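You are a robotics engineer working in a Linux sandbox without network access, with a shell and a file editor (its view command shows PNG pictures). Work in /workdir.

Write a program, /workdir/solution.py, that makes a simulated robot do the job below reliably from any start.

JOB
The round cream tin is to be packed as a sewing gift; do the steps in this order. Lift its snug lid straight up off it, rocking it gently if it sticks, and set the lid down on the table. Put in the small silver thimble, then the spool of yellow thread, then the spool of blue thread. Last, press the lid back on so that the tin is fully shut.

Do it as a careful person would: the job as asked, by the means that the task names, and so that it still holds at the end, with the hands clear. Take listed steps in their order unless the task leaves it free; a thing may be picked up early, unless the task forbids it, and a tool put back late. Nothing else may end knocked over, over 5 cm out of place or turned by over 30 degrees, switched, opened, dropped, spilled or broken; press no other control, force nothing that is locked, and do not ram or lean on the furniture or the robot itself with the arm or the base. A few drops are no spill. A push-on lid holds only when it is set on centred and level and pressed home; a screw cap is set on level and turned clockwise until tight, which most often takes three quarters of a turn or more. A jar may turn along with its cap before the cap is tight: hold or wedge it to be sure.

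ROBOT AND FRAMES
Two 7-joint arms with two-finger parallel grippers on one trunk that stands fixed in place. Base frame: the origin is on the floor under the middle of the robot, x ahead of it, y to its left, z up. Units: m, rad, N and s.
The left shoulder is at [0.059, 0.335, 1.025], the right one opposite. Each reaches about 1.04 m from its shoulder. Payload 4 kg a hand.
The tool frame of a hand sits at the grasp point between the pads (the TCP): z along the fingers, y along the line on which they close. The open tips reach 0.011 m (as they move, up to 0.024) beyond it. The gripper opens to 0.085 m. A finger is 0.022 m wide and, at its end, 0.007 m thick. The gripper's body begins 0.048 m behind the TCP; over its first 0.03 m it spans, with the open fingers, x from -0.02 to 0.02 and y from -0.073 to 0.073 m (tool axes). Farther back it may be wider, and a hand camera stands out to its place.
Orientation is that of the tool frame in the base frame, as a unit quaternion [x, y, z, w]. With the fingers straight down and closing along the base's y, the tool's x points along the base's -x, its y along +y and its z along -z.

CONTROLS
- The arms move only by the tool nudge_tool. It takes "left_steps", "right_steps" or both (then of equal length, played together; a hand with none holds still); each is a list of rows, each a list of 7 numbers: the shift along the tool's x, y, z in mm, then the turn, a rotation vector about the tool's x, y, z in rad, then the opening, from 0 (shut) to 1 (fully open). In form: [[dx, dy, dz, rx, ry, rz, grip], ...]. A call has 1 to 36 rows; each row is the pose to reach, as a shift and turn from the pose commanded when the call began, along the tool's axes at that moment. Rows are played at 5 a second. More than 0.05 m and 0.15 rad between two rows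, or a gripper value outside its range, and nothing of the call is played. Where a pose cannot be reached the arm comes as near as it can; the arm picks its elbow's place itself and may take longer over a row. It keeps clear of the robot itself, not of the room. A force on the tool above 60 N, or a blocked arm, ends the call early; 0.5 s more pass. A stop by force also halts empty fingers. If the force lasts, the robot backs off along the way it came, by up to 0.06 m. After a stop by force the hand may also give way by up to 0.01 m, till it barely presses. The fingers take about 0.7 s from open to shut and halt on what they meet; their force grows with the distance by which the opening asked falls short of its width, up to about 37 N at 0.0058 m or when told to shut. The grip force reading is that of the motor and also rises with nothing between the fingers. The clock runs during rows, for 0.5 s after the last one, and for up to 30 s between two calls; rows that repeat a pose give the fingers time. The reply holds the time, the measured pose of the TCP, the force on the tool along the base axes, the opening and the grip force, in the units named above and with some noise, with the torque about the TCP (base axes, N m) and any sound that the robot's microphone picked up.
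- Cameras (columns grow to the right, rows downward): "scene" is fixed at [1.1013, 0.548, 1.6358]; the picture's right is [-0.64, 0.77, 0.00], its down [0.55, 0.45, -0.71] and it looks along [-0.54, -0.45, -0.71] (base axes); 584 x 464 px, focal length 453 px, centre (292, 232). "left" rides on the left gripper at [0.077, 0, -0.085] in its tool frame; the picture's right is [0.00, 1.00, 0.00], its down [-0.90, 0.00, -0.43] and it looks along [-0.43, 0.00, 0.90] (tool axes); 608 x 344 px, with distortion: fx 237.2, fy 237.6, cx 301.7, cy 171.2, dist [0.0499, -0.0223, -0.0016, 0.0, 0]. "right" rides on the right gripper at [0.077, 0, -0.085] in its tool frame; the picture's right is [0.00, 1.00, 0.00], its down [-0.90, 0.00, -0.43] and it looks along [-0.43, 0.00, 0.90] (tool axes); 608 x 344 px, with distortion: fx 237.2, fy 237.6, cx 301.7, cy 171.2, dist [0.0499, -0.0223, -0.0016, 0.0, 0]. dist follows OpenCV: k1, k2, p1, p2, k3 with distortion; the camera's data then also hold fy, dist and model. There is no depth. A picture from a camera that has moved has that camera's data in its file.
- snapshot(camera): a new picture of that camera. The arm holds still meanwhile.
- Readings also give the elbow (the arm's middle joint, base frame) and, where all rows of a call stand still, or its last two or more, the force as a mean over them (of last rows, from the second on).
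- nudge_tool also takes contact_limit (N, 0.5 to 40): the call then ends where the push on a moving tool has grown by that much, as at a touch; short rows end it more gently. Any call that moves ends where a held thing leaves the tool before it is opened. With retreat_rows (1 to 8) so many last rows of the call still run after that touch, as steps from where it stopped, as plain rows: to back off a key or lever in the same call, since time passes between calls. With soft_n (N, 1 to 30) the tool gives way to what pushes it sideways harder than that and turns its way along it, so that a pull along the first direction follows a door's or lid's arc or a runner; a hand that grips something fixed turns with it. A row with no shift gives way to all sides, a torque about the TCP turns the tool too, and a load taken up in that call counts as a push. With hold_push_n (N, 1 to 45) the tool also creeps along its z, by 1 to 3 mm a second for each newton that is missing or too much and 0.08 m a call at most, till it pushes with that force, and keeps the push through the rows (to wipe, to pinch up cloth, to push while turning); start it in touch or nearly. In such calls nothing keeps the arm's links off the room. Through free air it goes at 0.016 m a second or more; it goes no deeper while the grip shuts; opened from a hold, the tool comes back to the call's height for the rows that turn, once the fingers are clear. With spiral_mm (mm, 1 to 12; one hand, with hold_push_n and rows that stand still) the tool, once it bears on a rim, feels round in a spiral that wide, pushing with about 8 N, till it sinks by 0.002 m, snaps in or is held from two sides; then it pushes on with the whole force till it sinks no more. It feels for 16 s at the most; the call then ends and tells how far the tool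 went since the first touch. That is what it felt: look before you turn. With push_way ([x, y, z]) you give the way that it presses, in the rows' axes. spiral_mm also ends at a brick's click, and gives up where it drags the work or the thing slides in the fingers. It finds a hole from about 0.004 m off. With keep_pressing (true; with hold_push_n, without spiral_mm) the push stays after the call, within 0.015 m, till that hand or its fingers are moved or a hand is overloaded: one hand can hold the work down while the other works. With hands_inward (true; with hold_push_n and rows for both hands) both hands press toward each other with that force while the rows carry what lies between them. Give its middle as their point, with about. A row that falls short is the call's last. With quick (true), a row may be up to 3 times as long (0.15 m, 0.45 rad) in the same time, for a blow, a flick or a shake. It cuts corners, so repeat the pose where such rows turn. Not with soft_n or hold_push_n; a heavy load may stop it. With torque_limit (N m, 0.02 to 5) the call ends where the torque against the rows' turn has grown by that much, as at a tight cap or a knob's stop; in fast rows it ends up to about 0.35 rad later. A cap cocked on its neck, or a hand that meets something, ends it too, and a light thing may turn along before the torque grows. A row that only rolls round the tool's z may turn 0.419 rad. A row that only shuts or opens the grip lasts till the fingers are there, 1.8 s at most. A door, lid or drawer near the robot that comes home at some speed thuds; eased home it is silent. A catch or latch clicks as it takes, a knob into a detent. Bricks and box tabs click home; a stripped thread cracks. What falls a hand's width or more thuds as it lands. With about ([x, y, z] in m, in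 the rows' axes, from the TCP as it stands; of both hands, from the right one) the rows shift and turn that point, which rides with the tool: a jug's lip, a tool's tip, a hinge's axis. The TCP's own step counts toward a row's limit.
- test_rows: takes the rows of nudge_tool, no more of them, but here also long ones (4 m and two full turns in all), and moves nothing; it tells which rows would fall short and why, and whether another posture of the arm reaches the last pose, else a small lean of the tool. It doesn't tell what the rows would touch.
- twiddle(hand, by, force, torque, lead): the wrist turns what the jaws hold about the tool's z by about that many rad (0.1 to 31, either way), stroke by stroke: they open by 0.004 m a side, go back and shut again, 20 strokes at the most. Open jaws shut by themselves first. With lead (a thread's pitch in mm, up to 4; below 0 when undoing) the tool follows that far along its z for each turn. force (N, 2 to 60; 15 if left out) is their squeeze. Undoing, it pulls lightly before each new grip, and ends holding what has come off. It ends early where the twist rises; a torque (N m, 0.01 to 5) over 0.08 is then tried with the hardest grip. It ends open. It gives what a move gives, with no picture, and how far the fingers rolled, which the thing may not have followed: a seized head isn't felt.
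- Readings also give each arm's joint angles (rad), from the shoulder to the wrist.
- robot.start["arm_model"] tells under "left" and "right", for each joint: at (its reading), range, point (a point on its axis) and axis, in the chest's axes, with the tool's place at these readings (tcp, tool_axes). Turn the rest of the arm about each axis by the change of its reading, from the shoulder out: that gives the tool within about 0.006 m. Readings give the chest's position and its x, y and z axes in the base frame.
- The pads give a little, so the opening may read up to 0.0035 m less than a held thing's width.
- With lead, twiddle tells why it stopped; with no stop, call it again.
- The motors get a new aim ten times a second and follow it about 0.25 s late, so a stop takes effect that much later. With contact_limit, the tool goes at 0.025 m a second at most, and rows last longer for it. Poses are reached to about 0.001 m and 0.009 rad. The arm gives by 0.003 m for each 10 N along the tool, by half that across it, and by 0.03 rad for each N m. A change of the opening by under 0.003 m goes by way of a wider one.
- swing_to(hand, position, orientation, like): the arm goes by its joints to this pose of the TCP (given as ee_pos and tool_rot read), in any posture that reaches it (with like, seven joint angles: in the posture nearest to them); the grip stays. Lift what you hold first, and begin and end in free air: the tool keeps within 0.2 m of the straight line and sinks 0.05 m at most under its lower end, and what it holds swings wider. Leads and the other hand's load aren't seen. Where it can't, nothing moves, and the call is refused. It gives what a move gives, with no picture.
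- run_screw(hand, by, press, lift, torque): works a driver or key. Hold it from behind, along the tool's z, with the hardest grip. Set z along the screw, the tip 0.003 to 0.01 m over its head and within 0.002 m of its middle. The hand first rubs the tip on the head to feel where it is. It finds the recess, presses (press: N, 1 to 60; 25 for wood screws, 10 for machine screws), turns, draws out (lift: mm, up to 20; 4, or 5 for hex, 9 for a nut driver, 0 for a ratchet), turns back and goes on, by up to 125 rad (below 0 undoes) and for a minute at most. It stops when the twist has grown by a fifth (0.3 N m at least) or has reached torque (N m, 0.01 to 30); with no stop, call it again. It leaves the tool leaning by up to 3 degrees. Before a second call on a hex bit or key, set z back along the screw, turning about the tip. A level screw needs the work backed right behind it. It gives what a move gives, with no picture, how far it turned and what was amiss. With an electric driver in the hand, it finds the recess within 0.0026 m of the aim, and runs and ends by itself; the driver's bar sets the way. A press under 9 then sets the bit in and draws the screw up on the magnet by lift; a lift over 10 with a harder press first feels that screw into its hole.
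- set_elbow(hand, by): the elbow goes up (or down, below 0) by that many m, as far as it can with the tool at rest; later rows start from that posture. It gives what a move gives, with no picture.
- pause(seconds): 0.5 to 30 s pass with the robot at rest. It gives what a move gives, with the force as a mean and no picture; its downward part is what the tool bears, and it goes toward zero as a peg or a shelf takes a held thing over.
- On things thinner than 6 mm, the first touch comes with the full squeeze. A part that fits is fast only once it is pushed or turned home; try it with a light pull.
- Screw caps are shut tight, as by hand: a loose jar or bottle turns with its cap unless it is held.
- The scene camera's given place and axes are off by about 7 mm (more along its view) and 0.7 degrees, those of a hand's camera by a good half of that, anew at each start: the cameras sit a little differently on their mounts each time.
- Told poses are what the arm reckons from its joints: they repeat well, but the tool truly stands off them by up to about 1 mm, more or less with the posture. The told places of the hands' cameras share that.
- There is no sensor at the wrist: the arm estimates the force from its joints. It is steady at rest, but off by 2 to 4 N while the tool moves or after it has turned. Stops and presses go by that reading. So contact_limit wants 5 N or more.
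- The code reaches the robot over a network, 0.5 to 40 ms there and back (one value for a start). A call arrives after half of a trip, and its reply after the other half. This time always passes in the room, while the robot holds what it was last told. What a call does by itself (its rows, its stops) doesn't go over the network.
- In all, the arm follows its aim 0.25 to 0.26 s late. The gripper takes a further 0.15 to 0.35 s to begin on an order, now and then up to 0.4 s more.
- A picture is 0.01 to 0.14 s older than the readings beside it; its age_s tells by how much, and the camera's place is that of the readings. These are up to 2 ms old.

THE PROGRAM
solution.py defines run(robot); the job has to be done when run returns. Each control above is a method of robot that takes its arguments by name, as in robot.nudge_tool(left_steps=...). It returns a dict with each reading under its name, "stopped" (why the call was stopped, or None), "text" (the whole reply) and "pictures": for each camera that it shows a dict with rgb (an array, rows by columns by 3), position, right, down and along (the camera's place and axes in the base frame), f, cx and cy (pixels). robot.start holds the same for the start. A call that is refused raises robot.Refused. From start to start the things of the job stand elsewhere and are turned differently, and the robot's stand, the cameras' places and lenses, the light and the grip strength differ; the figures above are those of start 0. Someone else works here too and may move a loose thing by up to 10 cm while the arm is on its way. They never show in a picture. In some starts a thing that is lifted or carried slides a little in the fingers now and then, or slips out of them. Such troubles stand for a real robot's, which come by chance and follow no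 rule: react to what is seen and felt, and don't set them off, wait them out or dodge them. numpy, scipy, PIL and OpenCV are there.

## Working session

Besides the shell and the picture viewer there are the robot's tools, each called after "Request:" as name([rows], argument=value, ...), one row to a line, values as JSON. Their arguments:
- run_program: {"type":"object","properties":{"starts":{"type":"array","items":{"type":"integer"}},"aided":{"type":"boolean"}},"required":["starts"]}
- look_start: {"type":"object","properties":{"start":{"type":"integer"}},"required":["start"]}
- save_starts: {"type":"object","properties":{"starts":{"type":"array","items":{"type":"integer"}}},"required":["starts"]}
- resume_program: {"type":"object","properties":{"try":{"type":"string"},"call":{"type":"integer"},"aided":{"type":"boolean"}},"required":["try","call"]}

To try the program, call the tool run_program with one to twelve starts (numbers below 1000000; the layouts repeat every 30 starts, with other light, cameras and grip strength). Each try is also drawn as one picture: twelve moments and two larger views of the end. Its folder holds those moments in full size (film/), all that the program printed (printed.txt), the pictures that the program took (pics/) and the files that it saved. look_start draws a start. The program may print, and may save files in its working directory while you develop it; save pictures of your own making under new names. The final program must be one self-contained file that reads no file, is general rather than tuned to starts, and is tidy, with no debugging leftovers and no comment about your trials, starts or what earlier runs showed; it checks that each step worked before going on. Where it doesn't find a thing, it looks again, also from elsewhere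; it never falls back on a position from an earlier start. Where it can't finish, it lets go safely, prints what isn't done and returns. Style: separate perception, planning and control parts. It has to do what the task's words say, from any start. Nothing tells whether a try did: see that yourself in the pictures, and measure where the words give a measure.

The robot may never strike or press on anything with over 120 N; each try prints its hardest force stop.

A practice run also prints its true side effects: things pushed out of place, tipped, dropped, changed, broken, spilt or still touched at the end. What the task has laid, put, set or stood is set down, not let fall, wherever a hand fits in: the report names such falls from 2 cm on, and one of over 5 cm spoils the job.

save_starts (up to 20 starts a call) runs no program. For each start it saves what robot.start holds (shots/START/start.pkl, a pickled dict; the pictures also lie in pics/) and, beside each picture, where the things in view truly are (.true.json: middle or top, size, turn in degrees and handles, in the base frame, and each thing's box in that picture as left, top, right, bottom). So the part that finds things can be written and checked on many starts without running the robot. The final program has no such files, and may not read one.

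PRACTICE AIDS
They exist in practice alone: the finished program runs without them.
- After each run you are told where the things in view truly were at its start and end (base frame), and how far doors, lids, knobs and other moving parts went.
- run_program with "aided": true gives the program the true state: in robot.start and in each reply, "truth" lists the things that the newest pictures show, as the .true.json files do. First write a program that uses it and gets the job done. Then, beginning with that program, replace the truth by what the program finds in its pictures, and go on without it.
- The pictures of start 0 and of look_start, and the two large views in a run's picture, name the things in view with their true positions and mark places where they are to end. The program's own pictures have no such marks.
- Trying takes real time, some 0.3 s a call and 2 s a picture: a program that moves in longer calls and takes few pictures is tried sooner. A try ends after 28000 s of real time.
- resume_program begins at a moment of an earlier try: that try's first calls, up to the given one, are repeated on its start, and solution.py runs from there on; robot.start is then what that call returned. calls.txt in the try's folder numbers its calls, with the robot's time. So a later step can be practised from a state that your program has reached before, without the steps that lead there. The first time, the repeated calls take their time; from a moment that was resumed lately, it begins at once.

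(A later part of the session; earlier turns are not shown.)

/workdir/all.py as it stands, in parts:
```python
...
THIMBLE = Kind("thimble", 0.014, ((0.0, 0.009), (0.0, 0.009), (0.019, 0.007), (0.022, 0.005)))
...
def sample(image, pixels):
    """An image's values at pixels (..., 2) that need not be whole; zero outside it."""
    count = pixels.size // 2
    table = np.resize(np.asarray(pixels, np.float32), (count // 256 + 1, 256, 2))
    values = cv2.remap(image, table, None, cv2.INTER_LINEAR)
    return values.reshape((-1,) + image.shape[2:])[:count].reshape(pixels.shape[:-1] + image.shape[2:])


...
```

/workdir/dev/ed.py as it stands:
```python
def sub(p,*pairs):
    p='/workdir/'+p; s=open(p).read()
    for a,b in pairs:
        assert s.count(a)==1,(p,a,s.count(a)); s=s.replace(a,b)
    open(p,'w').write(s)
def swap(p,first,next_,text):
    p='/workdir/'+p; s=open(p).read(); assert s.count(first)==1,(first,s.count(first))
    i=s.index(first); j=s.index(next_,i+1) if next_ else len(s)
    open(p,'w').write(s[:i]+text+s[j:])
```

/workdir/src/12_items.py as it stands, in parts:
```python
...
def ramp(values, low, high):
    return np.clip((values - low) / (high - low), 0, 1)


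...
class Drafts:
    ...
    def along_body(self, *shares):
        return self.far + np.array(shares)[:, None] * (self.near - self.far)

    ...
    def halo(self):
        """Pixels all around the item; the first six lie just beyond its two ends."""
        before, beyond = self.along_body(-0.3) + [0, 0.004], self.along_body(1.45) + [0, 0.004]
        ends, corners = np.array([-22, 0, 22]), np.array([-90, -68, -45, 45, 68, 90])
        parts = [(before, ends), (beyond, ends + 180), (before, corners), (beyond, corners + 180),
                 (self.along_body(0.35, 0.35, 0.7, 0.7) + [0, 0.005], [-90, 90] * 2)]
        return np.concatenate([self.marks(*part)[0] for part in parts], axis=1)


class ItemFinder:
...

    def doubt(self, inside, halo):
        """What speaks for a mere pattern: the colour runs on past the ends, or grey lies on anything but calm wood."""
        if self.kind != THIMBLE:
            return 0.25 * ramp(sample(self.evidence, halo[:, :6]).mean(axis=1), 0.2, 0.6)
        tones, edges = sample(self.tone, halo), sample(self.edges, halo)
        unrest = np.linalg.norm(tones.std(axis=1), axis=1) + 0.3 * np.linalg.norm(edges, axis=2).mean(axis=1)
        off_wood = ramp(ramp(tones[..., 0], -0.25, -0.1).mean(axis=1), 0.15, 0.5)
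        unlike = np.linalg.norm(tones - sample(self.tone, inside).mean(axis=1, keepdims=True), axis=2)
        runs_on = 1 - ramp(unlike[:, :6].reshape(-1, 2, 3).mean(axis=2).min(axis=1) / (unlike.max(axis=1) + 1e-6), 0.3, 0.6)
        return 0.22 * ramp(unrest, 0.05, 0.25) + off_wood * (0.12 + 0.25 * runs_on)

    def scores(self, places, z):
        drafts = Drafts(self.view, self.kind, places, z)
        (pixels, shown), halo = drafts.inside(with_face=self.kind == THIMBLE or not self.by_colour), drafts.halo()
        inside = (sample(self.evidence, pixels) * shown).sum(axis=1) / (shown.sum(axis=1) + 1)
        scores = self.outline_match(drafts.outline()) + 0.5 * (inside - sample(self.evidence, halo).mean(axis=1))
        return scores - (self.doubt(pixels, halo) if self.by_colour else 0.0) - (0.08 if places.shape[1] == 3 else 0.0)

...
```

```bash
cd /workdir && cat src/20_planning.py src/30_control.py
```

```text
# =============================================================================
# Planning
# =============================================================================

FINGERS_DOWN = Rotation.from_quat([0.0, 1.0, 0.0, 0.0])
LEAST_TWIST, MOST_TWIST = np.radians([12, 320])
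TWISTS = np.radians(np.arange(15, 271, 15))
PITCHES = np.radians([0, 7, -7, 14, -14, 21, -21, -28, -35])
APPROACH_PLAY, RELEASE_PLAY = 0.020, 0.009
AMPLE_ROOM = 0.014
CARRY_Z = TIN_RIM_Z + 0.052
LOOKOUT_Z = TABLE_Z + 0.27
HAND_GAP = 0.31


class Pose(NamedTuple):
    """A hand's pinch point, its turn about the vertical, its lean about the closing line, and a tilt of it all."""
    point: np.ndarray
    yaw: float
    pitch: float = 0.0
    tilt: np.ndarray = LEVEL

    def at(self, point):
        return self._replace(point=np.asarray(point, float))

    def at_z(self, z):
        return self.at(at_height(self.point, z))

    def raised(self, by):
        return self.at(self.point + tipping(self.tilt).apply(by * UP))


class Grasp(NamedTuple):
    """How a hand takes an item, and how wide that is between the fingers."""
    side: str
    item: Item
    pose: Pose
    width: float


class Obstacle(NamedTuple):
    """An upright cylinder, solid or only its wall."""
    centre: np.ndarray
    radius: float
    top: float
    hollow: bool = False

    def distance(self, points):
        across = flat_distance(points, self.centre) - self.radius
        if self.hollow:
            across = np.abs(across) - 0.002
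        above = points[..., 2] - self.top
        outside = np.hypot(np.maximum(across, 0), np.maximum(above, 0))
        return outside + np.minimum(np.maximum(across, above), 0)


def tin_obstacles(tin):
    return [Obstacle(tin, TIN_RADIUS - 0.002, TIN_RIM_Z, hollow=True)]


def lid_obstacles(lid):
    return [Obstacle(lid, LID_RADIUS, lid[2] + LID_HEIGHT), Obstacle(lid, KNOB_RADIUS, lid[2] + KNOB_TOP)]


def item_obstacles(item):
    kind = item.kind
    if item.heading is None:
        return [Obstacle(item.foot, kind.radius, item.foot[2] + kind.length)]
    along = kind.length / 4 * np.array([np.cos(item.heading), np.sin(item.heading), 0.0])
    return [Obstacle(item.foot + end * along, 1.2 * kind.radius, item.foot[2] + 2 * kind.radius)
            for end in (-1, 1)]


def button_obstacles(buttons):
    return [Obstacle(button, BUTTON_RADIUS, TIN_FLOOR_Z + BUTTON_HEIGHT) for button in buttons]


def clutter_obstacles(cells):
    return [Obstacle(cell, 0.004, TABLE_Z + 0.022) for cell in cells]


def hand_rotation(yaw, pitch):
    yaw, pitch = np.broadcast_arrays(yaw, pitch)
    return Rotation.from_euler("ZY", np.stack([yaw, -pitch], axis=-1)) * FINGERS_DOWN


def bearing(side, point):
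    way = np.asarray(point)[..., :2] - SHOULDER[side][:2]
    return np.arctan2(way[..., 1], way[..., 0])


def yaw_for(side, point, twist):
    """The wrist's range lies to one side of the arm's own bearing; twist counts into it."""
    return bearing(side, point) + OUTWARD[side] * twist


def twist_of(side, point, yaw):
    return (OUTWARD[side] * (yaw - bearing(side, point))) % (2 * np.pi)


def within_reach(side, point, rotation):
    wrist = point - rotation.apply(HAND_LENGTH * UP)
    return np.linalg.norm(wrist - SHOULDER[side], axis=-1) <= ARM_LENGTH


def tool_frame(side, pose):
    """TCP and rotation for a pose; beyond the arm's reach the hand leans out as little as will do."""
    way = bearing(side, pose.point)
    leans = np.radians(np.arange(0, 50, 0.25))[:, None] * [np.sin(way), -np.cos(way), 0.0]
    rotations = Rotation.from_rotvec(leans) * tipping(pose.tilt) * hand_rotation(pose.yaw, pose.pitch)
    reaches = within_reach(side, pose.point, rotations)
    rotation = rotations[int(np.argmax(reaches)) if reaches.any() else -1]
    return pose.point - rotation.apply(PINCH_DEPTH * UP), rotation


def hand_spheres(opening):
    """Spheres (x, y, z, radius) that wrap the hand, in tool axes from the pinch point."""
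    gap, tip = opening / 2, tip_reach(opening) - PINCH_DEPTH
    quarter = [(0.007, gap + 0.004, tip - 0.004, 0.0045), (0.003, gap + 0.007, tip - 0.015, 0.009),
               (0.003, gap + 0.007, tip - 0.027, 0.009), (0.003, gap + 0.007, tip - 0.039, 0.009),
               (0.006, gap + 0.010, tip - 0.053, 0.014), (0.003, gap + 0.028, tip - 0.057, 0.012),
               (0.003, 0.75 * gap + 0.036, tip - 0.070, 0.012), (0.003, 0.5 * gap + 0.045, tip - 0.084, 0.012),
               (0.003, 0.064, -0.100, 0.012), (0.000, 0.020, -0.082, 0.021)]
    fingers = [(sx * x, sy * y, z, r) for x, y, z, r in quarter for sx in (-1, 1) for sy in (-1, 1)]
    body, plug, camera = (0, 0, -0.135, 0.047), (-0.045, 0, -0.135, 0.022), (0.083, 0, -0.112, 0.024)
    return np.array(fingers + [body, plug, camera])


def placed_spheres(points, rotations, opening):
    spheres = hand_spheres(opening)
    centres = np.einsum("nij,sj->nsi", rotations.as_matrix(), spheres[:, :3])
    return centres + np.reshape(points, (-1, 1, 3)), spheres[:, 3]


def hand_room(points, rotations, opening, obstacles):
    """The least gap between the hand and the obstacles at each pose, capped at what is ample."""
    centres, radii = placed_spheres(points, rotations, opening)
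    room = np.full(len(centres), AMPLE_ROOM)
    for obstacle in obstacles:
        room = np.minimum(room, (obstacle.distance(centres) - radii).min(axis=1))
    return room


def lowest_pinch(pitch):
    """The pinch point's height over a surface when the finger tips just touch it."""
    return TIP_DEPTH * np.cos(pitch) + FINGER_HALF_WIDTH * abs(np.sin(pitch))


def grip_height(item, pitch):
    wanted = item.kind.grip_height if item.heading is None else item.kind.radius
    return max(wanted, lowest_pinch(pitch) + 0.003)


def hidden_by_tin(item, tin, points, rotations):
    """Whether the tin's wall stands between an item and the camera of a hand at these poses."""
    rays = points + rotations.apply(CAMERA_PLACE) - item.foot
    at_rim = item.foot + rays * (TIN_RIM_Z - item.foot[2]) / rays[..., 2:]
    return flat_distance(at_rim, tin) < min(TIN_RADIUS + 0.02, flat_distance(item.foot, tin))


def last_look_z(item):
    return item.foot[2] + item.kind.length + 0.02


def ways_to_grip(side, item):
    """(width, twists, tolls): a standing item is gripped from any side, a lying one across or else by its ends."""
    if item.heading is None:
        yield 2 * item.kind.radius, TWISTS, 0.0005 * TWISTS
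        return
    skews = np.tile([0.0, -0.17, 0.17], 2)
    for width, turn, toll in ((2 * item.kind.radius, 0.0, 0.0), (item.kind.length + 0.001, np.pi / 2, 0.007)):
        twists = twist_of(side, item.foot, item.heading + turn + np.repeat([0, np.pi], 3) + skews)
        usable = (twists > LEAST_TWIST) & (twists < MOST_TWIST)
        yield width, twists[usable], (toll + 0.0005 * twists + 0.012 * np.abs(skews))[usable]


def best_grasp(side, item, pitch, tin, obstacles, clutter):
    """The roomiest grasp at one pitch, as (merit, grasp); clutter may be flat, so it only sways the choice."""
    point, options = item.foot + grip_height(item, pitch) * UP, []
    for width, twists, tolls in ways_to_grip(side, item):
        yaws = yaw_for(side, point, twists)
        rotations = hand_rotation(yaws, pitch)
        merit = hand_room(point, rotations, width + APPROACH_PLAY, obstacles)
        merit[(merit < -0.003) | ~within_reach(side, point + 0.05 * UP, rotations)] = -np.inf
        merit -= tolls + 0.005 * hidden_by_tin(item, tin, at_height(point, last_look_z(item)), rotations)
        best = np.argmax(merit + 0.4 * hand_room(point, rotations, width + APPROACH_PLAY, clutter))
        options.append((merit[best], Grasp(side, item, Pose(point, yaws[best], pitch), width)))
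    return max(options, key=lambda option: option[0])


def hover_pose(grasp, tin):
    """A pose high over an item, turned as nearly like its grasp as lets the camera see it."""
    pose = grasp.pose._replace(pitch=0.0).at_z(CARRY_Z)
    yaws = np.r_[pose.yaw, yaw_for(grasp.side, pose.point, TWISTS)]
    hidden = hidden_by_tin(grasp.item, tin, pose.point, hand_rotation(yaws, 0.0))
    return pose._replace(yaw=yaws[np.argmin(np.abs(yaws - pose.yaw) + 10 * hidden)])


class SlotTable:
    """For spots on the tin's floor and turns of the hand: the room there is to set one item down."""

    def __init__(self, grasp, spots, obstacles):
        side, item, pitch = grasp.side, grasp.item, grasp.pose.pitch
        self.item, self.pitch, self.spots, self.opening = item, pitch, spots, grasp.width + RELEASE_PLAY
        self.radius = item.kind.radius if item.heading is None else 0.6 * item.kind.length
        self.points = np.repeat(spots, len(TWISTS), axis=0) + grip_height(item, pitch) * UP
        twists = np.tile(TWISTS, len(spots))
        self.yaws = yaw_for(side, self.points, twists)
        self.rotations = hand_rotation(self.yaws, pitch)
        room = hand_room(self.points, self.rotations, self.opening, obstacles)
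        over_rim = self.points * [1, 1, 0] + TIN_RIM_Z * UP
        room[~within_reach(side, over_rim, self.rotations)] = -np.inf
        self.room = (room - 0.0003 * twists).reshape(len(spots), -1)
        for obstacle in obstacles:
            gap = obstacle.distance(spots) - self.radius
            self.room = np.minimum(self.room, gap[:, None])

    def room_beside(self, earlier):
        """Room by [the earlier item's spot, this one's spot, twist]."""
        centres, radii = placed_spheres(self.points, self.rotations, self.opening)
        top = TIN_FLOOR_Z + earlier.item.kind.length
        low = (centres[..., 2] - radii).min(axis=0) < top + AMPLE_ROOM
        rooms = []
        for spot in self.spots:
            neighbour = Obstacle(spot, earlier.radius, top)
            fingers = (neighbour.distance(centres[:, low]) - radii[low]).min(axis=1).reshape(self.room.shape)
            rooms.append(np.minimum(fingers, (neighbour.distance(self.spots) - self.radius)[:, None]))
        return np.array(rooms, np.float32)

    def pose(self, spot):
        index = spot * len(TWISTS) + int(np.argmax(self.room[spot]))
        return Pose(self.points[index], self.yaws[index], self.pitch)


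def floor_spots(tin):
    steps = np.arange(-0.054, 0.055, 0.009)
    return np.array([(tin[0] + x, tin[1] + y, TIN_FLOOR_Z) for x in steps for y in steps if np.hypot(x, y) < 0.055])


def plan_grasp(item, tin, obstacles, sides, clutter=()):
    """The grasp with which an item can best be taken and also be set down in the tin, or None."""
    best_merit, best = -np.inf, None
    for side in sides:
        for pitch in PITCHES:
            toll = 0.01 * abs(pitch) + 0.1 * max(OUTWARD[side] * (tin[1] - item.foot[1]), 0)
            merit, grasp = best_grasp(side, item, pitch, tin, obstacles, clutter)
            if merit - toll > best_merit:
                slots = SlotTable(grasp, floor_spots(tin), tin_obstacles(tin))
                room = np.sort(slots.room.max(axis=1))[-len(slots.spots) // 4]
                merit += min(room - 0.008, 0) - toll
                if merit > best_merit and room > -0.008:
                    best_merit, best = merit, grasp
    return best


def plan_slot(grasps, tin, obstacles):
    """The pose in which to set down the first of the grasped items so that the others fit in after it."""
    spots = floor_spots(tin)
    gaps = np.min([obstacle.distance(spots) for obstacle in obstacles], axis=0)
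    spots = spots[np.argsort(-gaps)[:60]]
    tables = [SlotTable(grasp, spots, obstacles) for grasp in grasps]

    def along(values, *axes):
        return np.expand_dims(values, [axis for axis in range(len(tables)) if axis not in axes])

    merit = 0.0
    for turn, table in enumerate(tables):
        room = along(table.room.astype(np.float32), turn)
        for before in range(turn):
            room = np.minimum(room, along(table.room_beside(tables[before]), before, turn))
        merit = merit - np.exp(-np.maximum(room.max(axis=-1), -0.02 if turn else -0.1) / 0.003)
    return tables[0].pose(np.unravel_index(np.argmax(merit), merit.shape)[0])


def knob_grasp(side, lid, pitch, tilt=LEVEL):
    height = max(KNOB_WAIST, LID_HEIGHT + lowest_pinch(pitch) + 0.0015)
    return Pose(lid, yaw_for(side, lid, TWISTS[0]), pitch, tilt).raised(height)


def knob_pitch(side, places):
    """The least pitch with which this arm can carry the lid level over all these places."""
    for pitch in np.radians(np.arange(0, 31, 3)):
        grasps = [knob_grasp(side, place, pitch).at_z(CARRY_Z + 0.01) for place in places]
        if all(within_reach(side, grasp.point, hand_rotation(grasp.yaw, pitch)) for grasp in grasps):
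            break
    return pitch


def nearest_side(*places):
    return min(SIDES, key=lambda side: flat_distance(np.array(places), SHOULDER[side]).max())


def plan_parking(spots, margins, tin, lid, items):
    """The spot of bare table for the lid, well clear of the tin and the items, or None."""
    room = np.minimum(margins, flat_distance(spots, tin) - LID_RADIUS - TIN_RADIUS - 0.015)
    # The table's near edge can be faint against the floor, so the lid stays about as far in as the tin.
    room = np.minimum(room, spots[:, 0] - tin[0] + 0.055)
    for item in items:
        room = np.minimum(room, flat_distance(spots, item.foot) - LID_RADIUS - 0.035)
    stretch = np.min([np.maximum(flat_distance(spots, SHOULDER[side]), flat_distance(lid, SHOULDER[side]))
                      for side in SIDES], axis=0)
    merit = np.minimum(room, 0.03) - 0.02 * flat_distance(spots, tin) - 0.2 * np.maximum(stretch - 0.66, 0)
    usable = (room > 0) & (stretch < 0.8)
    return spots[usable][np.argmax(merit[usable])] if usable.any() else None


def peering_pose(side, place, pitch=0.0):
    return knob_grasp(side, place, pitch).at_z(max(place[2], TIN_RIM_Z) + 0.075)


def lookout_pose(side, tin, ahead=-0.12, aside=HAND_GAP):
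    """A pose high beside the tin from which the hand's camera overlooks the table; the plain one is out of the way."""
    point = at_height(tin[:2] + [ahead, OUTWARD[side] * aside], LOOKOUT_Z)
    return Pose(point, OUTWARD[side] * max(OUTWARD[side] * yaw_for(side, point, LEAST_TWIST), 0.0), 0.2)


def further_lookouts(tin):
    return [(side, lookout_pose(side, tin, ahead, aside))
            for ahead, aside in ((-0.1, 0.16), (0.02, 0.36), (-0.18, -0.03), (-0.1, 0.56)) for side in SIDES]


def reachable(place):
    return place[0] > 0.25 and flat_distance(place, SHOULDER[nearest_side(place)]) < 0.85


# =============================================================================
# Control: one hand
# =============================================================================

ROW_TIME = 0.2
MAX_ROWS = 36
FAST, STEADY, SLOW, PROBE, CREEP = 0.22, 0.15, 0.06, 0.025, 0.015
TURN_SPEED = 0.65
TOUCH_FORCE = 6.0
PLAIN_POSTURE = [-0.3, 0.5, -0.4, 1.6, 0.2, 1.1, 2.5]


class Rig:
    """The robot, its latest readings, and what the lid's sounds have told."""

    def __init__(self, robot):
        self.robot = robot
        self.reading = robot.start
        self.lid_fast = True

    def call(self, control, **arguments):
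        try:
            return getattr(self.robot, control)(**arguments)
        except self.robot.Refused as refusal:
            raise Setback(f"{control} was refused: {refusal}") from refusal

    def act(self, control, **arguments):
        """Run a control that moves or waits; gives why it ended early, or None."""
        self.reading = self.call(control, **arguments)
        heard = " ".join(line for line in self.reading["text"].splitlines() if line.startswith("heard"))
        if "pop" in heard or "snap" in heard:
            self.lid_fast = heard.rfind("snap") > heard.rfind("pop")
        return self.reading["stopped"] or ("a pose is out of reach" if "out of reach" in self.reading["text"] else None)

    def picture(self, camera):
        if self.reading is self.robot.start:
            return self.reading["pictures"][camera]
        return self.call("snapshot", camera=camera)["pictures"][camera]


class Hand:
    """Moves one hand through poses. Rows count from the commanded pose, so that is tracked here."""

    def __init__(self, rig, side):
        self.rig, self.side = rig, side
        self.aim = (self.tcp, self.rotation)
        self.grip = min(self.opening / FULL_OPENING, 1.0)
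        facing = self.rotation.apply([-1.0, 0.0, 0.0])
        twist = twist_of(side, self.point, np.arctan2(facing[1], facing[0]))
        self.pose = Pose(self.point, yaw_for(side, self.point, (twist + 1.0) % (2 * np.pi) - 1.0))
        self.taken_at = None
        self.mount = (0.0, np.zeros(4))

    def read(self, name):
        return self.rig.reading[f"{self.side}_{name}"]

    @property
    def tcp(self):
        return np.array(self.read("ee_pos"))

    @property
    def rotation(self):
        return Rotation.from_quat(self.read("tool_rot"))

    @property
    def point(self):
        return self.tcp + self.rotation.apply(PINCH_DEPTH * UP)

    @property
    def opening(self):
        return self.read("opening")

    @property
    def holding(self):
        return self.grip == 0 and self.opening > 0.006

    def view(self):
        picture, tool = self.rig.picture(self.side), Tool(self.tcp, self.rotation, self.opening)
        if self.mount[0] < 2.0 and self.opening > 0.05:
            self.mount = max(self.mount, find_mount_error(picture, tool), key=lambda mount: mount[0])
        return hand_view(picture, tool, self.mount[1])

    def nudge(self, rows, **options):
        return self.rig.act("nudge_tool", **{f"{self.side}_steps": rows}, **options)

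    def path_to(self, goal, speed, eased):
        start = self.pose
        swing = abs(goal.yaw - start.yaw) + abs(goal.pitch - start.pitch) + np.linalg.norm(goal.tilt - start.tilt)
        duration = max(np.linalg.norm(goal.point - start.point) / speed, swing / TURN_SPEED)
        fewest = int(duration / ROW_TIME) + 1 + 2 * eased
        for count in range(fewest, fewest + 60):
            rows = np.arange(count)
            pace = np.minimum(np.minimum(rows + 0.7, count - rows - 0.3), 2.4) if eased else np.ones(count)
            shares = np.cumsum(pace) / pace.sum()
            path = [Pose(*(a + share * (b - a) for a, b in zip(start, goal))) for share in shares]
            frames = [self.aim] + [tool_frame(self.side, pose) for pose in path]
            if all(np.linalg.norm(b[0] - a[0]) < 0.048 and (a[1].inv() * b[1]).magnitude() < 0.145
                   for a, b in zip(frames, frames[1:])):
                break
        return path + [goal] * eased

    def play(self, path, **options):
        """Go through poses; gives why the hand stopped on the way, or None."""
        for first in range(0, len(path), MAX_ROWS):
            poses = path[first:first + MAX_ROWS]
            frames = [tool_frame(self.side, pose) for pose in poses]
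            origin, back = self.aim[0], self.aim[1].inv()
            rows = [np.r_[1000 * back.apply(tcp - origin), (back * rotation).as_rotvec(), self.grip].tolist()
                    for tcp, rotation in frames]
            stop = self.nudge(rows, **options)
            if stop:
                misses = [np.linalg.norm(tcp - self.tcp) + 0.1 * (rotation.inv() * self.rotation).magnitude()
                          for tcp, rotation in frames]
                turning = (back * frames[-1][1]).magnitude() > 0.01 or (back * self.rotation).magnitude() > 0.03
                self.aim = (self.tcp, self.rotation if turning else frames[-1][1])
                self.pose = poses[np.argmin(misses)].at(self.point)
                return stop
            self.aim, self.pose = frames[-1], poses[-1]
        return None

    def check(self, stop):
        if self.taken_at is not None and not self.holding:
            self.taken_at = None
            raise Setback("it slipped from the fingers")
        if stop:
            raise Setback(stop)

    def move(self, goal, speed=FAST, opening=None):
        if opening is not None:
            self.grip = opening / FULL_OPENING
        self.check(self.play(self.path_to(goal, speed, eased=True)))

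    def feel(self, goal, speed=CREEP, force=TOUCH_FORCE):
        """Creep toward a pose; True if the hand met something before it got there."""
        stop = self.play(self.path_to(goal, speed, eased=False), contact_limit=force)
        touched = stop is not None and "force" in stop
        self.check(None if touched else stop)
        return touched

    def set_fingers(self, opening):
        self.grip, self.taken_at = opening / FULL_OPENING, None
        self.nudge([[0.0] * 6 + [self.grip]])

    def pick(self, grasp, narrowest, widest):
        """Come down on a thing and grip it; True if the fingers then hold something of its width."""
        if self.feel(grasp, PROBE) and self.point[2] > grasp.point[2] + 0.004:
            return False
        opening = self.opening
        self.set_fingers(0.0)
        if not narrowest < self.opening < widest + 0.0015:
            self.set_fingers(opening)
            return False
        self.taken_at = grasp
        return True

    def put_down(self, pose, opening):
        """Lower what is held until it bears on something, and let go."""
        self.move(pose.at_z(min(pose.point[2] + 0.02, self.pose.point[2])), SLOW)
        if not self.feel(pose.raised(-0.012)):
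            raise Setback("nothing bears it where it was to be set down")
        self.set_fingers(opening)

    def rise(self, speed=SLOW):
        if self.pose.point[2] < CARRY_Z - 0.001:
            self.move(self.pose.at_z(CARRY_Z), speed)

    def rock(self):
        """Tip what is held a little to all four sides."""
        tips = [(0, 1), (0, -1), (0, 0), (1, 0), (-1, 0), (0, 0)]
        self.check(self.nudge([[0.0, 0.0, 0.0, 0.035 * x, 0.05 * y, 0.0, self.grip] for x, y in tips for _ in range(2)]))

    def back_off(self):
        """Put back whatever is still held, and rise clear."""
        self.rise()
        if self.taken_at is not None:
            self.move(self.taken_at.at_z(CARRY_Z), STEADY)
            self.put_down(self.taken_at, self.opening + 0.014)
            self.rise()

    def untangle(self):
        """If the shoulder or the wrist is turned over, near a joint's end, swing into the plain posture."""
        joints = self.read("joint angles")
        if min(joints[5], joints[6]) < 0 or max(abs(joints[0]), abs(joints[2])) > 1.8:
            tcp, rotation = tool_frame(self.side, self.pose)
            self.rig.act("swing_to", hand=self.side, position=tcp.tolist(),
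                         orientation=rotation.as_quat().tolist(), like=PLAIN_POSTURE)
            self.aim = (self.tcp, self.rotation)
```

```bash
cd /workdir && cat src/11_round.py src/13_room.py; cat dev/feat2.py; cat /tmp/c.py; cat dev/build.sh; cat dev/logger.py; cat dev/ed.py; cat dev/score.py; cat dev/ctx.sh
```

```text
# =============================================================================
# Perception: tin and lid
# =============================================================================

class Ring(NamedTuple):
    """A large round outline: the heights at which it lies level, and how far its skirt hangs below it."""
    name: str
    radius: float
    heights: tuple
    skirt: float


LID_RING = Ring("lid", 0.099, (LID_HOME_Z + LID_EDGE, TABLE_Z + LID_EDGE), LID_EDGE)
TIN_RING = Ring("open tin", 0.0967, (TIN_RIM_Z,), 0.0)


class Circle(NamedTuple):
    """Where a ring is and, if it was seen there, the share of it that lies on edges."""
    centre: np.ndarray
    tilt: np.ndarray = LEVEL
    support: float = 0.0


def circle_votes(view, area, radius, z):
    """For each cell of an area: the share of a level circle around it that runs along edges."""
    cell = area[1, 0, 0] - area[0, 0, 0]
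    image, seen = from_above(view, np.log(view.rgb + 25), area, z)
    gx, gy = np.gradient(cv2.GaussianBlur(image, (0, 0), 0.8), axis=(0, 1))
    weight = cv2.erode(seen, np.ones((3, 3), np.uint8)) / ((gx * gx + gy * gy).sum(axis=2) + 0.003)
    reach = int(radius / cell) + 3
    x, y = np.mgrid[-reach:reach + 1, -reach:reach + 1]
    ring = np.exp(-(np.hypot(x, y) - radius / cell) ** 2) * np.exp(2j * np.arctan2(y, x))
    ring /= np.abs(ring).sum()
    return (cv2.filter2D(weight * (gx * gx - gy * gy).sum(axis=2), -1, ring.real, borderType=cv2.BORDER_CONSTANT)
            + cv2.filter2D(weight * (2 * gx * gy).sum(axis=2), -1, ring.imag, borderType=cv2.BORDER_CONSTANT))


def spot_rings(views, ring):
    """Rough centres at which the views agree on such a ring, the likeliest at each height first."""
    for z in ring.heights:
        agreed = 0.0
        for view in views:
            votes = np.maximum(circle_votes(view, WORK_AREA, ring.radius, z) - 0.1, 0)
            nearness = 0.8 / np.linalg.norm(at_height(WORK_AREA, z) - view.position, axis=2)
            agreed = agreed + cv2.dilate(votes, np.ones((17, 17), np.uint8)) + np.minimum(nearness, 2) * votes
        yield from (at_height(centre, z) for centre in peaks(agreed, WORK_AREA, 0.5, ring.radius, 2))


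def nearest_edges(view, points, reach):
    """The sharpest colour step within reach (pixels) across a closed outline.

    Gives the steps' pixels, the ways across, how much lighter it is inside (0 without a step), and which are in view.
    """
    pixels = view.project(points)
    across = unit(np.roll(pixels, -1, axis=0) - np.roll(pixels, 1, axis=0))[:, ::-1] * [1, -1]
    steps = np.arange(-reach - 4, reach + 4.01, 0.5)
    lines = pixels[:, None] + steps[:, None] * across[:, None]
    colours = sample(view.rgb, lines)
    sharpness = np.linalg.norm(ndimage.gaussian_filter1d(colours, 1.6, axis=1, order=1), axis=2)
    rows, peak = np.arange(len(points)), 8 + np.argmax(sharpness[:, 8:-8], axis=1)
    before, top, after = (sharpness[rows, peak + step] for step in (-1, 0, 1))
    offset = steps[peak] + 0.25 * (after - before) / np.maximum(2 * top - before - after, 1e-6)
    seen = sample(view.clear, lines).min(axis=1) > 0.99
    sound = seen & (top > 1.5) & (top >= np.maximum(before, after))
    lighter = (colours[rows, peak + 8] - colours[rows, peak - 8]).mean(axis=1)
    return (pixels + offset[:, None] * across)[sound], across[sound], lighter[sound], sound, seen


def shows_knob(view, lid):
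    """Whether there is a dark spot where this lid's knob would be, as far as the fingers let that be seen."""
    knob, plate = (lid.centre + tipping(lid.tilt).apply(drum(np.zeros(2), radius, [height - LID_EDGE]))
                   for radius, height in ((0.6 * KNOB_RADIUS, KNOB_TOP), (0.5 * LID_RADIUS, LID_HEIGHT)))
    dark, light = (np.median(sample(view.rgb, view.project(points))) for points in (knob, plate))
    return dark < 0.85 * light or view.sees(np.r_[knob, plate]).mean() < 0.9


def fit_ring(view, ring, rough, level=False):
    """Draw a rough circle onto a ring's edges in a view; None if they do not bear it out."""
    spokes = drum(np.zeros(2), ring.radius, [0.0])

    def outline(values):
        turn = tipping(rough.tilt if level else values[3:]).as_matrix()
        eye = (view.position - values[:3]) @ turn
        return values[:3] + (spokes - np.outer(spokes @ eye > ring.radius ** 2, ring.skirt * UP)) @ turn.T

    def misses(values):
        return ((view.project(outline(values)[sound]) - edges) * across).sum(axis=1)

    fit = np.r_[rough.centre, rough.tilt]
    for reach in (12, 8, 5, 3, 2):
        edges, across, lighter, sound, seen = nearest_edges(view, outline(fit), reach)
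        if sound.sum() < 24:
            return None
        fit = least_squares(misses, fit, loss="cauchy", f_scale=reach / 5, x_scale=[1, 1, 1, 10, 10], max_nfev=30).x
    circle = Circle(fit[:3], fit[3:], (np.abs(misses(fit)) < 1.0).sum() / max(seen.sum(), 48))
    if ring == LID_RING:
        genuine = np.median(lighter) > 0 and shows_knob(view, circle)
    else:
        genuine = abs(circle.centre[2] - TIN_RIM_Z) < 0.012 and np.linalg.norm(circle.tilt) < 0.06
    return circle if genuine and circle.support > 0.6 else None


def leaning_lids(view, around):
    """Rough circles of a lid that leans on something or hangs on the rim: plain inside, and unlike that outside."""
    places = area_around(around, 0.16, 0.012).reshape(-1, 2)
    ways = drum(np.zeros(2), 1.0, [0.0])[::6]
    stances = [(angle, TABLE_Z + LID_RADIUS * np.sin(angle) + LID_EDGE * np.cos(angle)) for angle in (0.2, 0.38, 0.55, 0.72)]
    red, green, blue = cv2.split(np.log(cv2.GaussianBlur(view.rgb, (0, 0), 2.0) + 25))
    tone = np.dstack([blue - red, 2 * green - blue - red, 0.3 * green, view.clear])
    rated = []
    for angle, z in stances + [(0.14, TIN_RIM_Z + 0.7 * LID_EDGE)]:
        for tilt in angle * ways[:, :2]:
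            inside, outside = (sample(tone, view.project(at_height(places, z)[:, None] + share * tipping(tilt).apply(ways)))
                               for share in (LID_RADIUS - 0.012, LID_RADIUS + 0.012))
            own = np.median(inside, axis=1, keepdims=True)
            off_inside, off_outside = (ramp(np.linalg.norm((part - own)[..., :3], axis=2), 0.05, 0.25)
                                       for part in (inside, outside))
            merit = ((off_outside - 1.5 * off_inside) * inside[..., 3] * outside[..., 3]).sum(axis=1)
            rated.append(Circle(at_height(places[np.argmax(merit)], z), tilt, merit.max()))
    return sorted(rated, key=lambda circle: -circle.support)[:16]


def sight_ring(view, ring, expected):
    """The ring in a view from above, where it is expected or else near there; or None."""
    def level_ones():
        area = area_around(expected.centre, 0.3)
        return [Circle(at_height(centre, z)) for z in ring.heights
                for centre in peaks(circle_votes(view, area, ring.radius, z), area, 0.1, 0.03, 2)]

    def leaning_ones():
        return leaning_lids(view, expected.centre) if ring == LID_RING else []

    best = None
    for guesses in (lambda: [expected], level_ones, leaning_ones):
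        fits = [best] + [fit_ring(view, ring, guess) for guess in guesses()]
        best = max(filter(None, fits), key=lambda circle: circle.support, default=None)
        if best and best.support > 0.85:
            break
    return best


def lid_place(circle):
    """The lid's place and tilt from its outline; if it nearly lies flat on the table or shut, it is taken to do so."""
    place = circle.centre - tipping(circle.tilt).apply(LID_EDGE * UP)
    for z in (TABLE_Z, LID_HOME_Z):
        if abs(place[2] - z) < 0.0035 and np.linalg.norm(circle.tilt) < 0.04:
            return at_height(circle.centre, z), LEVEL
    return place, circle.tilt


def tin_stayed(before, after, tin):
    """Whether the tin's foot shows at the same place in two views from one spot."""
    band = np.concatenate([drum(tin, TIN_RADIUS + out, [TABLE_Z]) for out in np.arange(-0.008, 0.008, 0.001)])
    band = band[unit(band - tin) @ unit(at_height(before.position - tin, 0)) > 0.4]
    first, second = (sample(edge_field(view), view.project(band)).ravel() for view in (before, after))
    _dbg("stayed", unit(first) @ unit(second), before.sees(band).mean())
    return before.sees(band).mean() < 0.3 or unit(first) @ unit(second) > 0.5


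# =============================================================================
# Perception: free room on the table and in the tin
# =============================================================================

def not_plain_wood(image, seen):
    """The cells of a top view that have another hue than wood, or lie on an outline stronger than its grain."""
    smooth = cv2.GaussianBlur(cv2.medianBlur(image.astype(np.uint8), 9).astype(np.float32), (0, 0), 1.0)
    red, green, blue = cv2.split(np.log(smooth + 25))
    tone = np.dstack([blue - red, 2 * green - blue - red, 0.4 * green])
    rough = np.sqrt(np.square(np.gradient(tone, axis=(0, 1))).sum(axis=(0, 3))) * seen
    outlines, _ = ndimage.label(rough > 0.025)
    strong = np.isin(outlines, outlines[rough > 0.06])
    return seen & (strong | (red - blue < 0.04) | (green - red > 0.1))


def bare_table(views, tin):
    """Spots of plain wood, joined to where the tin stands, and how much room the lid would have there."""
    known = np.zeros(WORK_AREA.shape[:2], bool)
    taken = np.zeros_like(known)
    for view in views:
        image, seen = from_above(view, view.rgb, WORK_AREA, TABLE_Z)
        seen = ndimage.binary_erosion(seen, iterations=2)
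        known |= seen
        taken |= not_plain_wood(image, seen)
    width = ndimage.distance_transform_edt(known & ~taken) * CELL
    patches, _ = ndimage.label(width > 0.015)
    joined = np.isin(patches, patches[(patches > 0) & (flat_distance(WORK_AREA, tin) < 2 * TIN_RADIUS)])
    fits = joined & (width > LID_RADIUS)
    return at_height(WORK_AREA[fits], TABLE_Z), width[fits] - LID_RADIUS


def clutter_around(view, item, items):
    """Places near an item where something unknown lies on the table."""
    for other in items:
        reach, top = (0.004 + other.kind.radius, other.kind.length) if other.heading is None else (
            0.7 * other.kind.length, 2 * other.kind.radius)
        view.blank(drum(other.foot, reach, (other.foot[2], other.foot[2] + top)))
    area = area_around(item.foot, 0.07)
    image, seen = from_above(view, view.rgb, area, TABLE_Z + 0.005)
    foreign = not_plain_wood(image, ndimage.binary_erosion(seen, iterations=2))
    return area[::3, ::3][foreign[::3, ::3]]


def find_buttons(view, tin):
    """The places of the loose buttons on the tin's floor."""
    area = area_around(tin, 0.11, 0.001)
    votes = circle_votes(view, area, BUTTON_RADIUS - 0.0005, TIN_FLOOR_Z + BUTTON_HEIGHT - 0.001)
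    return peaks(votes * (flat_distance(area, tin) < 0.08), area, 0.4, 0.016, 8)


class TinLook(NamedTuple):
    """A look down into the open tin."""
    side: str
    view: View
    rim: Circle


def sight_newcomer(kind, before, after):
    """Sightings of an item that has come into the tin between two looks by the same hand."""
    floor, shift = drum(after.rim.centre, 0.06, [TIN_FLOOR_Z]), at_height(after.rim.centre - before.rim.centre, 0)
    old_floor = floor - shift if np.linalg.norm(shift) > 0.003 else floor
    warp, _ = cv2.findHomography(before.view.project(old_floor), after.view.project(floor))
    old = cv2.warpPerspective(before.view.rgb, warp, after.view.clear.shape[::-1])
    old, new = (cv2.GaussianBlur(np.log(image + 20), (0, 0), 1.0) for image in (old, after.view.rgb))
    old += cv2.GaussianBlur(new - old, (0, 0), 20.0)
    leeway = np.ones((3, 3), np.uint8)
    difference = new - np.clip(new, cv2.erode(old, leeway), cv2.dilate(old, leeway))
    solid = cv2.morphologyEx(cv2.medianBlur(np.linalg.norm(difference, axis=2), 5), cv2.MORPH_OPEN, np.ones((7, 7)))
    finder = ItemFinder(after.view, kind, change=ramp(solid, 0.04, 0.2))
    area = area_around(after.rim.centre, 0.14)
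    sightings = finder.search(area, flat_distance(area, after.rim.centre) < 0.09, TIN_FLOOR_Z)
    _dbg("newcomer", kind, sightings)
    return sightings
import sys,pickle; sys.path.insert(0,'dev')
from data import *
globals().update(src())
R=pickle.load(open('/tmp/cands.pkl','rb')); runs={}; rows=[]
for d,k,tin,lid,th,cs in R:
    if not cs: continue
    if d not in runs: runs[d]=load_run(d)
    s=[s for s in runs[d] if s.k==k][0]; v=s.view
    v.blank(drum(tin, LID_RADIUS, (TABLE_Z, TIN_RIM_Z + 0.002))); F=ItemFinder(v,THIMBLE)
    for foot,h,sc in cs:
        pl=np.array([foot[:2] if h is None else np.r_[foot[:2],h]]); D=Drafts(v,THIMBLE,pl,foot[2]); L=D.outline()
        (px,sh),halo=D.inside(True),D.halo(); tone=sample(F.tone,halo)[0]
        dist=min([flat_distance(foot,t['centre']) for t in th],default=1)
        rows.append(dict(name=s.name,tag=s.tag,d=d,k=k,foot=foot,h=h,score=sc,dist=dist,tin=tin,tl=th[0]['tilt'] if th else None,cam=v.position[2],
          parts=np.array([F.outline_match([l])[0] for l in L]),out=F.outline_match(L)[0],ins=(sample(F.evidence,px)*sh).sum()/(sh.sum()+1),halo=sample(F.evidence,halo)[0],
          tone=tone,hedge=np.linalg.norm(sample(F.edges,halo)[0],axis=1),itone=sample(F.tone,px)[0],new=F.scores(pl,foot[2])[0]))
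pickle.dump(rows,open('/tmp/rows.pkl','wb'))
import pickle,numpy as np
np.set_printoptions(precision=2,suppress=True,linewidth=200)
R=pickle.load(open('/tmp/rows.pkl','rb'))
best={}
for r in R:
    if r['dist']<.006 and (r['h'] is None)==(r['tl']<20) and r['score']>best.get(r['name'],{'score':0})['score']: best[r['name']]=r
T=list(best.values()); Fs=[r for r in R if r['dist']>.035 and r['score']>.3]
fe=dict(score=lambda r:r['score'],out=lambda r:r['out'],minpart=lambda r:r['parts'].min(),ends=lambda r:min(r['parts'][2],r['parts'][4]),ins=lambda r:r['ins'],halo=lambda r:r['halo'].mean(),halomax=lambda r:np.sort(r['halo'])[-4:].mean(),tstd=lambda r:np.linalg.norm(r['tone'].std(0)),hedge=lambda r:r['hedge'].mean(),wood=lambda r:-r['tone'][:,0].mean(),woodmin=lambda r:np.percentile(-r['tone'][:,0],20))
print(np.sort([r['new'] for r in T])[:8],np.sort([r['new'] for r in Fs])[::-1][[0,1,2,4,8,16,32]])
for r in sorted(Fs,key=lambda r:-r['new'])[:6]: print(r['name'],r['foot']-r['tin'],r['h'],round(r['new'],2))
cd /workdir
if [ "$1" = final ]; then cat src/*.py | grep -v '^ *_dbg(' > solution.py; else cat src/*.py dev/logger.py > solution.py; [ -n "$1" ] && echo "_INJECT=$1" >> solution.py; fi
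python -m py_compile solution.py && wc -l solution.py

import json as _json, sys as _sys, time as _time
import builtins as _b
_lines=[]; np.set_printoptions(precision=4,suppress=True,linewidth=200,legacy='1.25')
def _fmt(x):
    if isinstance(x,Kind): return x.name
    if isinstance(x,Circle): return 'c%s s%s sup%.2f'%(np.round(x.centre,4).tolist(),np.round(x.tilt,3).tolist(),x.support)
    if isinstance(x,list) and x and isinstance(x[0],Sighting):
        out=[]
        for s in sorted(x,key=lambda s:-s.score):
            if all(flat_distance(s.item.foot,o.item.foot)>0.02 for o in out): out.append(s)
        return ' '.join('%s%s=%.2f'%(np.round(s.item.foot[:2],3).tolist(),'' if s.item.heading is None else 'L%.1f'%s.item.heading,s.score) for s in out[:2])
    return str(x)
def _dbg(*a): _lines.append(' '.join(_fmt(x) for x in a))
_INJECT={}

def print(*a): _dbg(*a); _b.print(*a)
class _Logged:
    def __init__(s,robot):
        s._r=robot; s.start=robot.start; s.Refused=robot.Refused; s.log=[]; s.last=robot.start; s.truth=robot.start.get('truth',[]); s.n=0; s.known={}; s.cpu=_time.process_time()
        s.note(robot.start,'start',None)
    def where(s):
        f=_sys._getframe(2); names=[]
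        while f and f.f_code.co_name not in('run','_run'):
            if f.f_code.co_name not in ('act','nudge','play','<genexpr>','picture','call','<listcomp>','<dictcomp>','follow','look','note','view','persist','check'): names.append(f.f_code.co_name)
            f=f.f_back
        return '<'.join(names[:3])
    def note(s,r,name,cam):
        s.log.append(dict(n=s.n,call=name,cam=cam,tag=s.where(),truth=r.get('truth'),reading={k:v for k,v in s.last.items() if k.startswith(('left_','right_','time'))}))
    def inject(s,name,kw):
        w=s.where()
        if name!='nudge_tool' or w not in _INJECT: return None
        if 'rng' not in s.__dict__: s.rng=np.random.default_rng(int(abs(sum(s.start['pictures']['scene']['position']))*1e4)+_INJECT.get('seed',0)); s.count={}
        s.count[w]=s.count.get(w,0)+1
        if s.count[w] not in _INJECT[w]: return None
        key=[k for k in kw if k.endswith('_steps')][0]; rows=[list(r) for r in kw[key]]
        far=np.array([np.linalg.norm(r[:3]) for r in rows]); d=s.rng.uniform(*_INJECT.get('lid' if 'lid' in w else 'item',(0,200)))
        goal=d if 'set_lid_aside' in w else far[-1]-d
        k=int(np.argmin(np.abs(far-goal)))
        rows=rows[:k+1]+[list(rows[k])]*3
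        for r in rows[max(k-int(s.rng.integers(0,3)),0):]: r[6]=0.7
        _dbg('INJECT drop at',round(d))
        s._r.nudge_tool(**{key:rows[:36]}); s.n+=1
        r=dict(s._r.nudge_tool(**{key:[[0,0,0,0,0,0,0.0]]})); r['stopped']='the held thing left the tool'
        return r
    def __getattr__(s,name):
        def call(**kw):
            cpu=_time.process_time()-s.cpu
            r=s.inject(name,kw) or getattr(s._r,name)(**kw); s.n+=1
            s.truth=r.get('truth',s.truth)
            if 'time' in r:
                s.last=r
                ch=''
                for t in r.get('truth',[]):
                    if t['name'] in('lid','button tin','thimble','thread spool','button'):
                        key=(t['name'],tuple(t['centre']),t.get('tilt'))
                        if key not in s.known: s.known[key]=1; ch+=' %s%s/%s'%(t['name'].split()[-1],t['centre'],t.get('tilt'))
                for k in ('left','right'):
                    if k+'_steps' in kw:
                        extra=[x for x in r['text'].split('\n') if not x.startswith(('left_','right_','left joints','right joints','chest','time','stopped'))]
                        _dbg('  #%d'%s.n,r['time'],('cpu%.1f'%cpu if cpu>0.5 else ''),s.where(),k[0].upper(),r[k+'_ee_pos'],'F',r[k+'_force'],'o',r[k+'_opening'],'q7',r[k+'_joint angles'][6],(r['stopped'] or '').replace('the force on the tool changed by as much as was asked','TOUCH').split(';')[0],extra or '',ch)
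            elif name=='snapshot':
                s.note(r,name,kw['camera']); _dbg('  #%d'%s.n,('cpu%.1f'%cpu if cpu>0.5 else ''),'snap',len(s.log)-1,kw['camera'],s.log[-1]['tag'])
            s.cpu=_time.process_time()
            return r
        return call
_run=run
def run(robot):
    r=_Logged(robot)
    try: _run(r)
    finally: _json.dump(r.log,open('log.json','w')); open('trace.txt','w').write('\n'.join(_lines)+'\n')
def sub(p,*pairs):
    p='/workdir/'+p; s=open(p).read()
    for a,b in pairs:
        assert s.count(a)==1,(p,a,s.count(a)); s=s.replace(a,b)
    open(p,'w').write(s)
def swap(p,first,next_,text):
    p='/workdir/'+p; s=open(p).read(); assert s.count(first)==1,(first,s.count(first))
    i=s.index(first); j=s.index(next_,i+1) if next_ else len(s)
    open(p,'w').write(s[:i]+text+s[j:])
import sys,json,glob,numpy as np,re
# per run: last true places of the job's things (aided runs) and setbacks
for d in sorted(sum([glob.glob('/workdir/runs/%s*'%a) for a in sys.argv[1:]],[])):
    L=json.load(open(d+'/log.json')); tr=open(d+'/trace.txt').read()
    looks=[e for e in L if 'look_into_tin' in e['tag'] and e['truth']]
    s=''
    if looks:
        T=looks[-1]['truth']; tin=[t for t in T if t['name']=='button tin'][0]['centre']
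        s=' '.join('%s/%d'%(t['name'][-5:],t['tilt']) for t in T if t['name'] in('thimble','thread spool') and np.hypot(*(np.array(t['centre'])-tin)[:2])<.095)
    print(d.split('/')[-1],s,'|',tr.strip().split('\n')[-1][:40],'| setbacks',tr.count('Setback'))
#!/bin/sh
# usage: ctx.sh rundir before after
grep -B${2:-8} -A${3:-8} -E '^(Setback|Backing)' runs/$1/trace.txt | sed -e 's/Kind(name=\([^,]*\),[^)]*)[^)]*)[^)]*)[^)]*)))/\1/' -e 's/array//g' -e 's/ q7 [-0-9.]*//' | cut -c1-${4:-200}
```

```bash
cd /workdir && python - <<'E'
import sys; sys.path.insert(0,'dev')
from ed import *
sub('src/12_items.py',("self.along_body(-0.3) + [0, 0.004], self.along_body(1.45) + [0, 0.004]","self.along_body(-0.1) + [0, 0.005], self.along_body(1.2) + [0, 0.006]"))
swap('src/12_items.py','    def doubt(','    def scores(','''    def doubt(self, inside, halo):
        """What speaks for a mere pattern: the colour runs on past the ends, or grey lies on anything but calm wood."""
        doubt = 0.25 * ramp(sample(self.evidence, halo[:, :6]).mean(axis=1), 0.2, 0.6)
        if self.kind != THIMBLE:
            return doubt
        tones, edges = sample(self.tone, halo), sample(self.edges, halo)
        unrest = np.linalg.norm(tones.std(axis=1), axis=1) + 0.3 * np.linalg.norm(edges, axis=2).mean(axis=1)
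        off_wood = ramp(ramp(tones[..., 0], -0.25, -0.1).mean(axis=1), 0.15, 0.5)
        bluish = ramp(np.median(sample(self.tone, inside)[..., 0], axis=1), -0.1, 0.02)
        return doubt + 0.22 * ramp(unrest, 0.05, 0.25) + off_wood * (0.15 + 0.2 * bluish)

''')
E
ls -la /tmp/cands.pkl && time python dev/feat2.py && python /tmp/c.py
```

```text
-rw-r--r-- 1 agent agent 321692 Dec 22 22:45 /tmp/cands.pkl
[0.3  0.41 0.47 0.5  0.51 0.51 0.52 0.52] [0.4  0.39 0.38 0.38 0.37 0.35 0.34]
013_100/048_left [-0.16  0.4   0.  ] 3.237592653589793 0.4
013_112/048_left [-0.14  0.67  0.  ] 0.15269908169872418 0.39
012_104/028_left [-0.21  0.66  0.  ] 0.11999999999999998 0.38
012_104/028_left [-0.21  0.66  0.  ] 0.11999999999999998 0.38
011_22/058_right [-0.15 -0.08  0.  ] None 0.38
013_108/097_right [0.18 0.1  0.  ] 2.356194490192345 0.38
real	0m27.056s
user	0m25.726s
sys	0m1.658s
```

```bash
cd /workdir && sh dev/build.sh && ls runs | tr '\n' ' ' && grep -B3 -A1 "slipped" runs/011_start4/trace.txt runs/011_start15/trace.txt | cut -c1-260
```

```text
1621 solution.py
003_start0 004_start0 005_start0 006_start0 007_start1 007_start22 008_start13 008_start17 008_start2 008_start21 008_start22 008_start3 008_start4 008_start5 009_start15 009_start16 009_start17 009_start2 009_start23 009_start26 009_start34 009_start5 010_start2 011_start15 011_start16 011_start17 011_start21 011_start22 011_start23 011_start26 011_start34 011_start4 011_start5 012_start100 012_start101 012_start102 012_start103 012_start104 012_start105 012_start106 012_start107 012_start108 012_start109 012_start110 012_start111 013_start100 013_start101 013_start103 013_start104 013_start106 013_start108 013_start111 013_start112 014_start108 015_start108 runs/011_start4/trace.txt-  #51 91.5  set_fingers<pick<pack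 R [0.638, -0.4174, 0.8143] F [-1.6, 0.7, 0.5] o 0.0271 q7 2.656    spool[0.637, -0.418, 0.801]/0
runs/011_start4/trace.txt-  #52 93.5  move<rise<pack R [0.6384, -0.4178, 0.932] F [0.4, 0.6, -1.4] o 0.0271 q7 2.697    spool[0.638, -0.418, 0.919]/0
runs/011_start4/trace.txt-  #53 95.8  move<pack R [0.6297, -0.2344, 0.9314] F [1.7, 3.6, -2.1] o 0.0 q7 1.663 stopped in row 9 (right hand): the held thing left the tool   spool[0.658, -0.246, 0.794]/90
runs/011_start4/trace.txt:Setback in 'put in the yellow spool': it slipped from the fingers.
runs/011_start4/trace.txt-  #54 99.4  move<look_down_on<look_into_tin R [0.6409, -0.0041, 0.9534] F [-0.4, -0.8, 2.0] o 0.0851 q7 2.759   
--
runs/011_start15/trace.txt-  #33 58.3  set_fingers<pick<pack L [0.5849, 0.2903, 0.8079] F [0.5, -1.4, 0.6] o 0.0172 q7 2.494    thimble[0.585, 0.291, 0.791]/0
runs/011_start15/trace.txt-  #34 60.4  move<rise<pack L [0.5851, 0.2905, 0.931] F [-1.2, -0.2, 0.3] o 0.0172 q7 2.574    thimble[0.585, 0.291, 0.914]/0
runs/011_start15/trace.txt-  #35 63.1  move<pack L [0.6075, 0.1064, 0.93] F [0.1, -3.5, -1.2] o 0.0 q7 1.368 stopped in row 11 (left hand): the held thing left the tool ['heard: thud']  thimble[0.596, 0.212, 0.788]/96
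runs/011_start15/trace.txt:Setback in 'put in the thimble': it slipped from the fingers.
runs/011_start15/trace.txt-  #36 66.6  move<look_down_on<look_into_tin L [0.6408, 0.0026, 0.9531] F [0.0, 1.7, 2.2] o 0.0853 q7 2.735   
--
runs/011_start15/trace.txt-  #80 137.3  feel<pick<take_lid R [0.6319, -0.4945, 0.8257] F [0.5, 0.3, 1.8] o 0.0403 q7 2.653   
runs/011_start15/trace.txt-  #81 138.5  set_fingers<pick<take_lid R [0.6319, -0.4944, 0.8258] F [-1.1, -0.5, 1.7] o 0.0203 q7 2.653   
runs/011_start15/trace.txt-  #82 141.1  move<rise<carry_lid R [0.6313, -0.4937, 0.9248] F [1.4, 0.6, 0.1] o 0.0 q7 2.688 stopped in row 11 (right hand): the held thing left the tool   lid[0.63, -0.499, 0.797]/0
runs/011_start15/trace.txt:Setback in 'press the lid on': it slipped from the fingers.
runs/011_start15/trace.txt-  #83 142.5  move<rise<back_off R [0.6319, -0.4939, 0.9308] F [1.0, 0.6, -1.5] o 0.0 q7 2.69   
```

Request:
run_program(starts=[4], aided=true)

```text
start 4: the program ran to its end; ended at 176 s after 100 calls; force stops 0; side effects: none; picture: runs/016_start4/film.png
truly, at the start (base frame, m): button tin middle [0.64, 0.0, 0.822], turned -90.0 degrees; thimble middle [0.744, 0.141, 0.791], turned 35.0 degrees; thread spool middle [0.637, -0.419, 0.801], turned -34.0 degrees; thread spool middle [0.63, -0.207, 0.801], turned -83.0 degrees; lid middle [0.64, 0.0, 0.868], turned -90.0 degrees
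truly, at the end (base frame, m): button tin middle [0.64, -0.001, 0.822], turned -90.0 degrees; lid middle [0.64, -0.001, 0.868], turned -92.0 degrees; white dish middle [0.84, 0.26, 0.79], turned -90.0 degrees
truly, parts that move: chain-nose pliers grip turns from 21 (shut) to 0 (open) degrees: 20.8 at the start, 20.8 to 20.8 on the way, 20.8 at the end
The tin is packed and shut.
```

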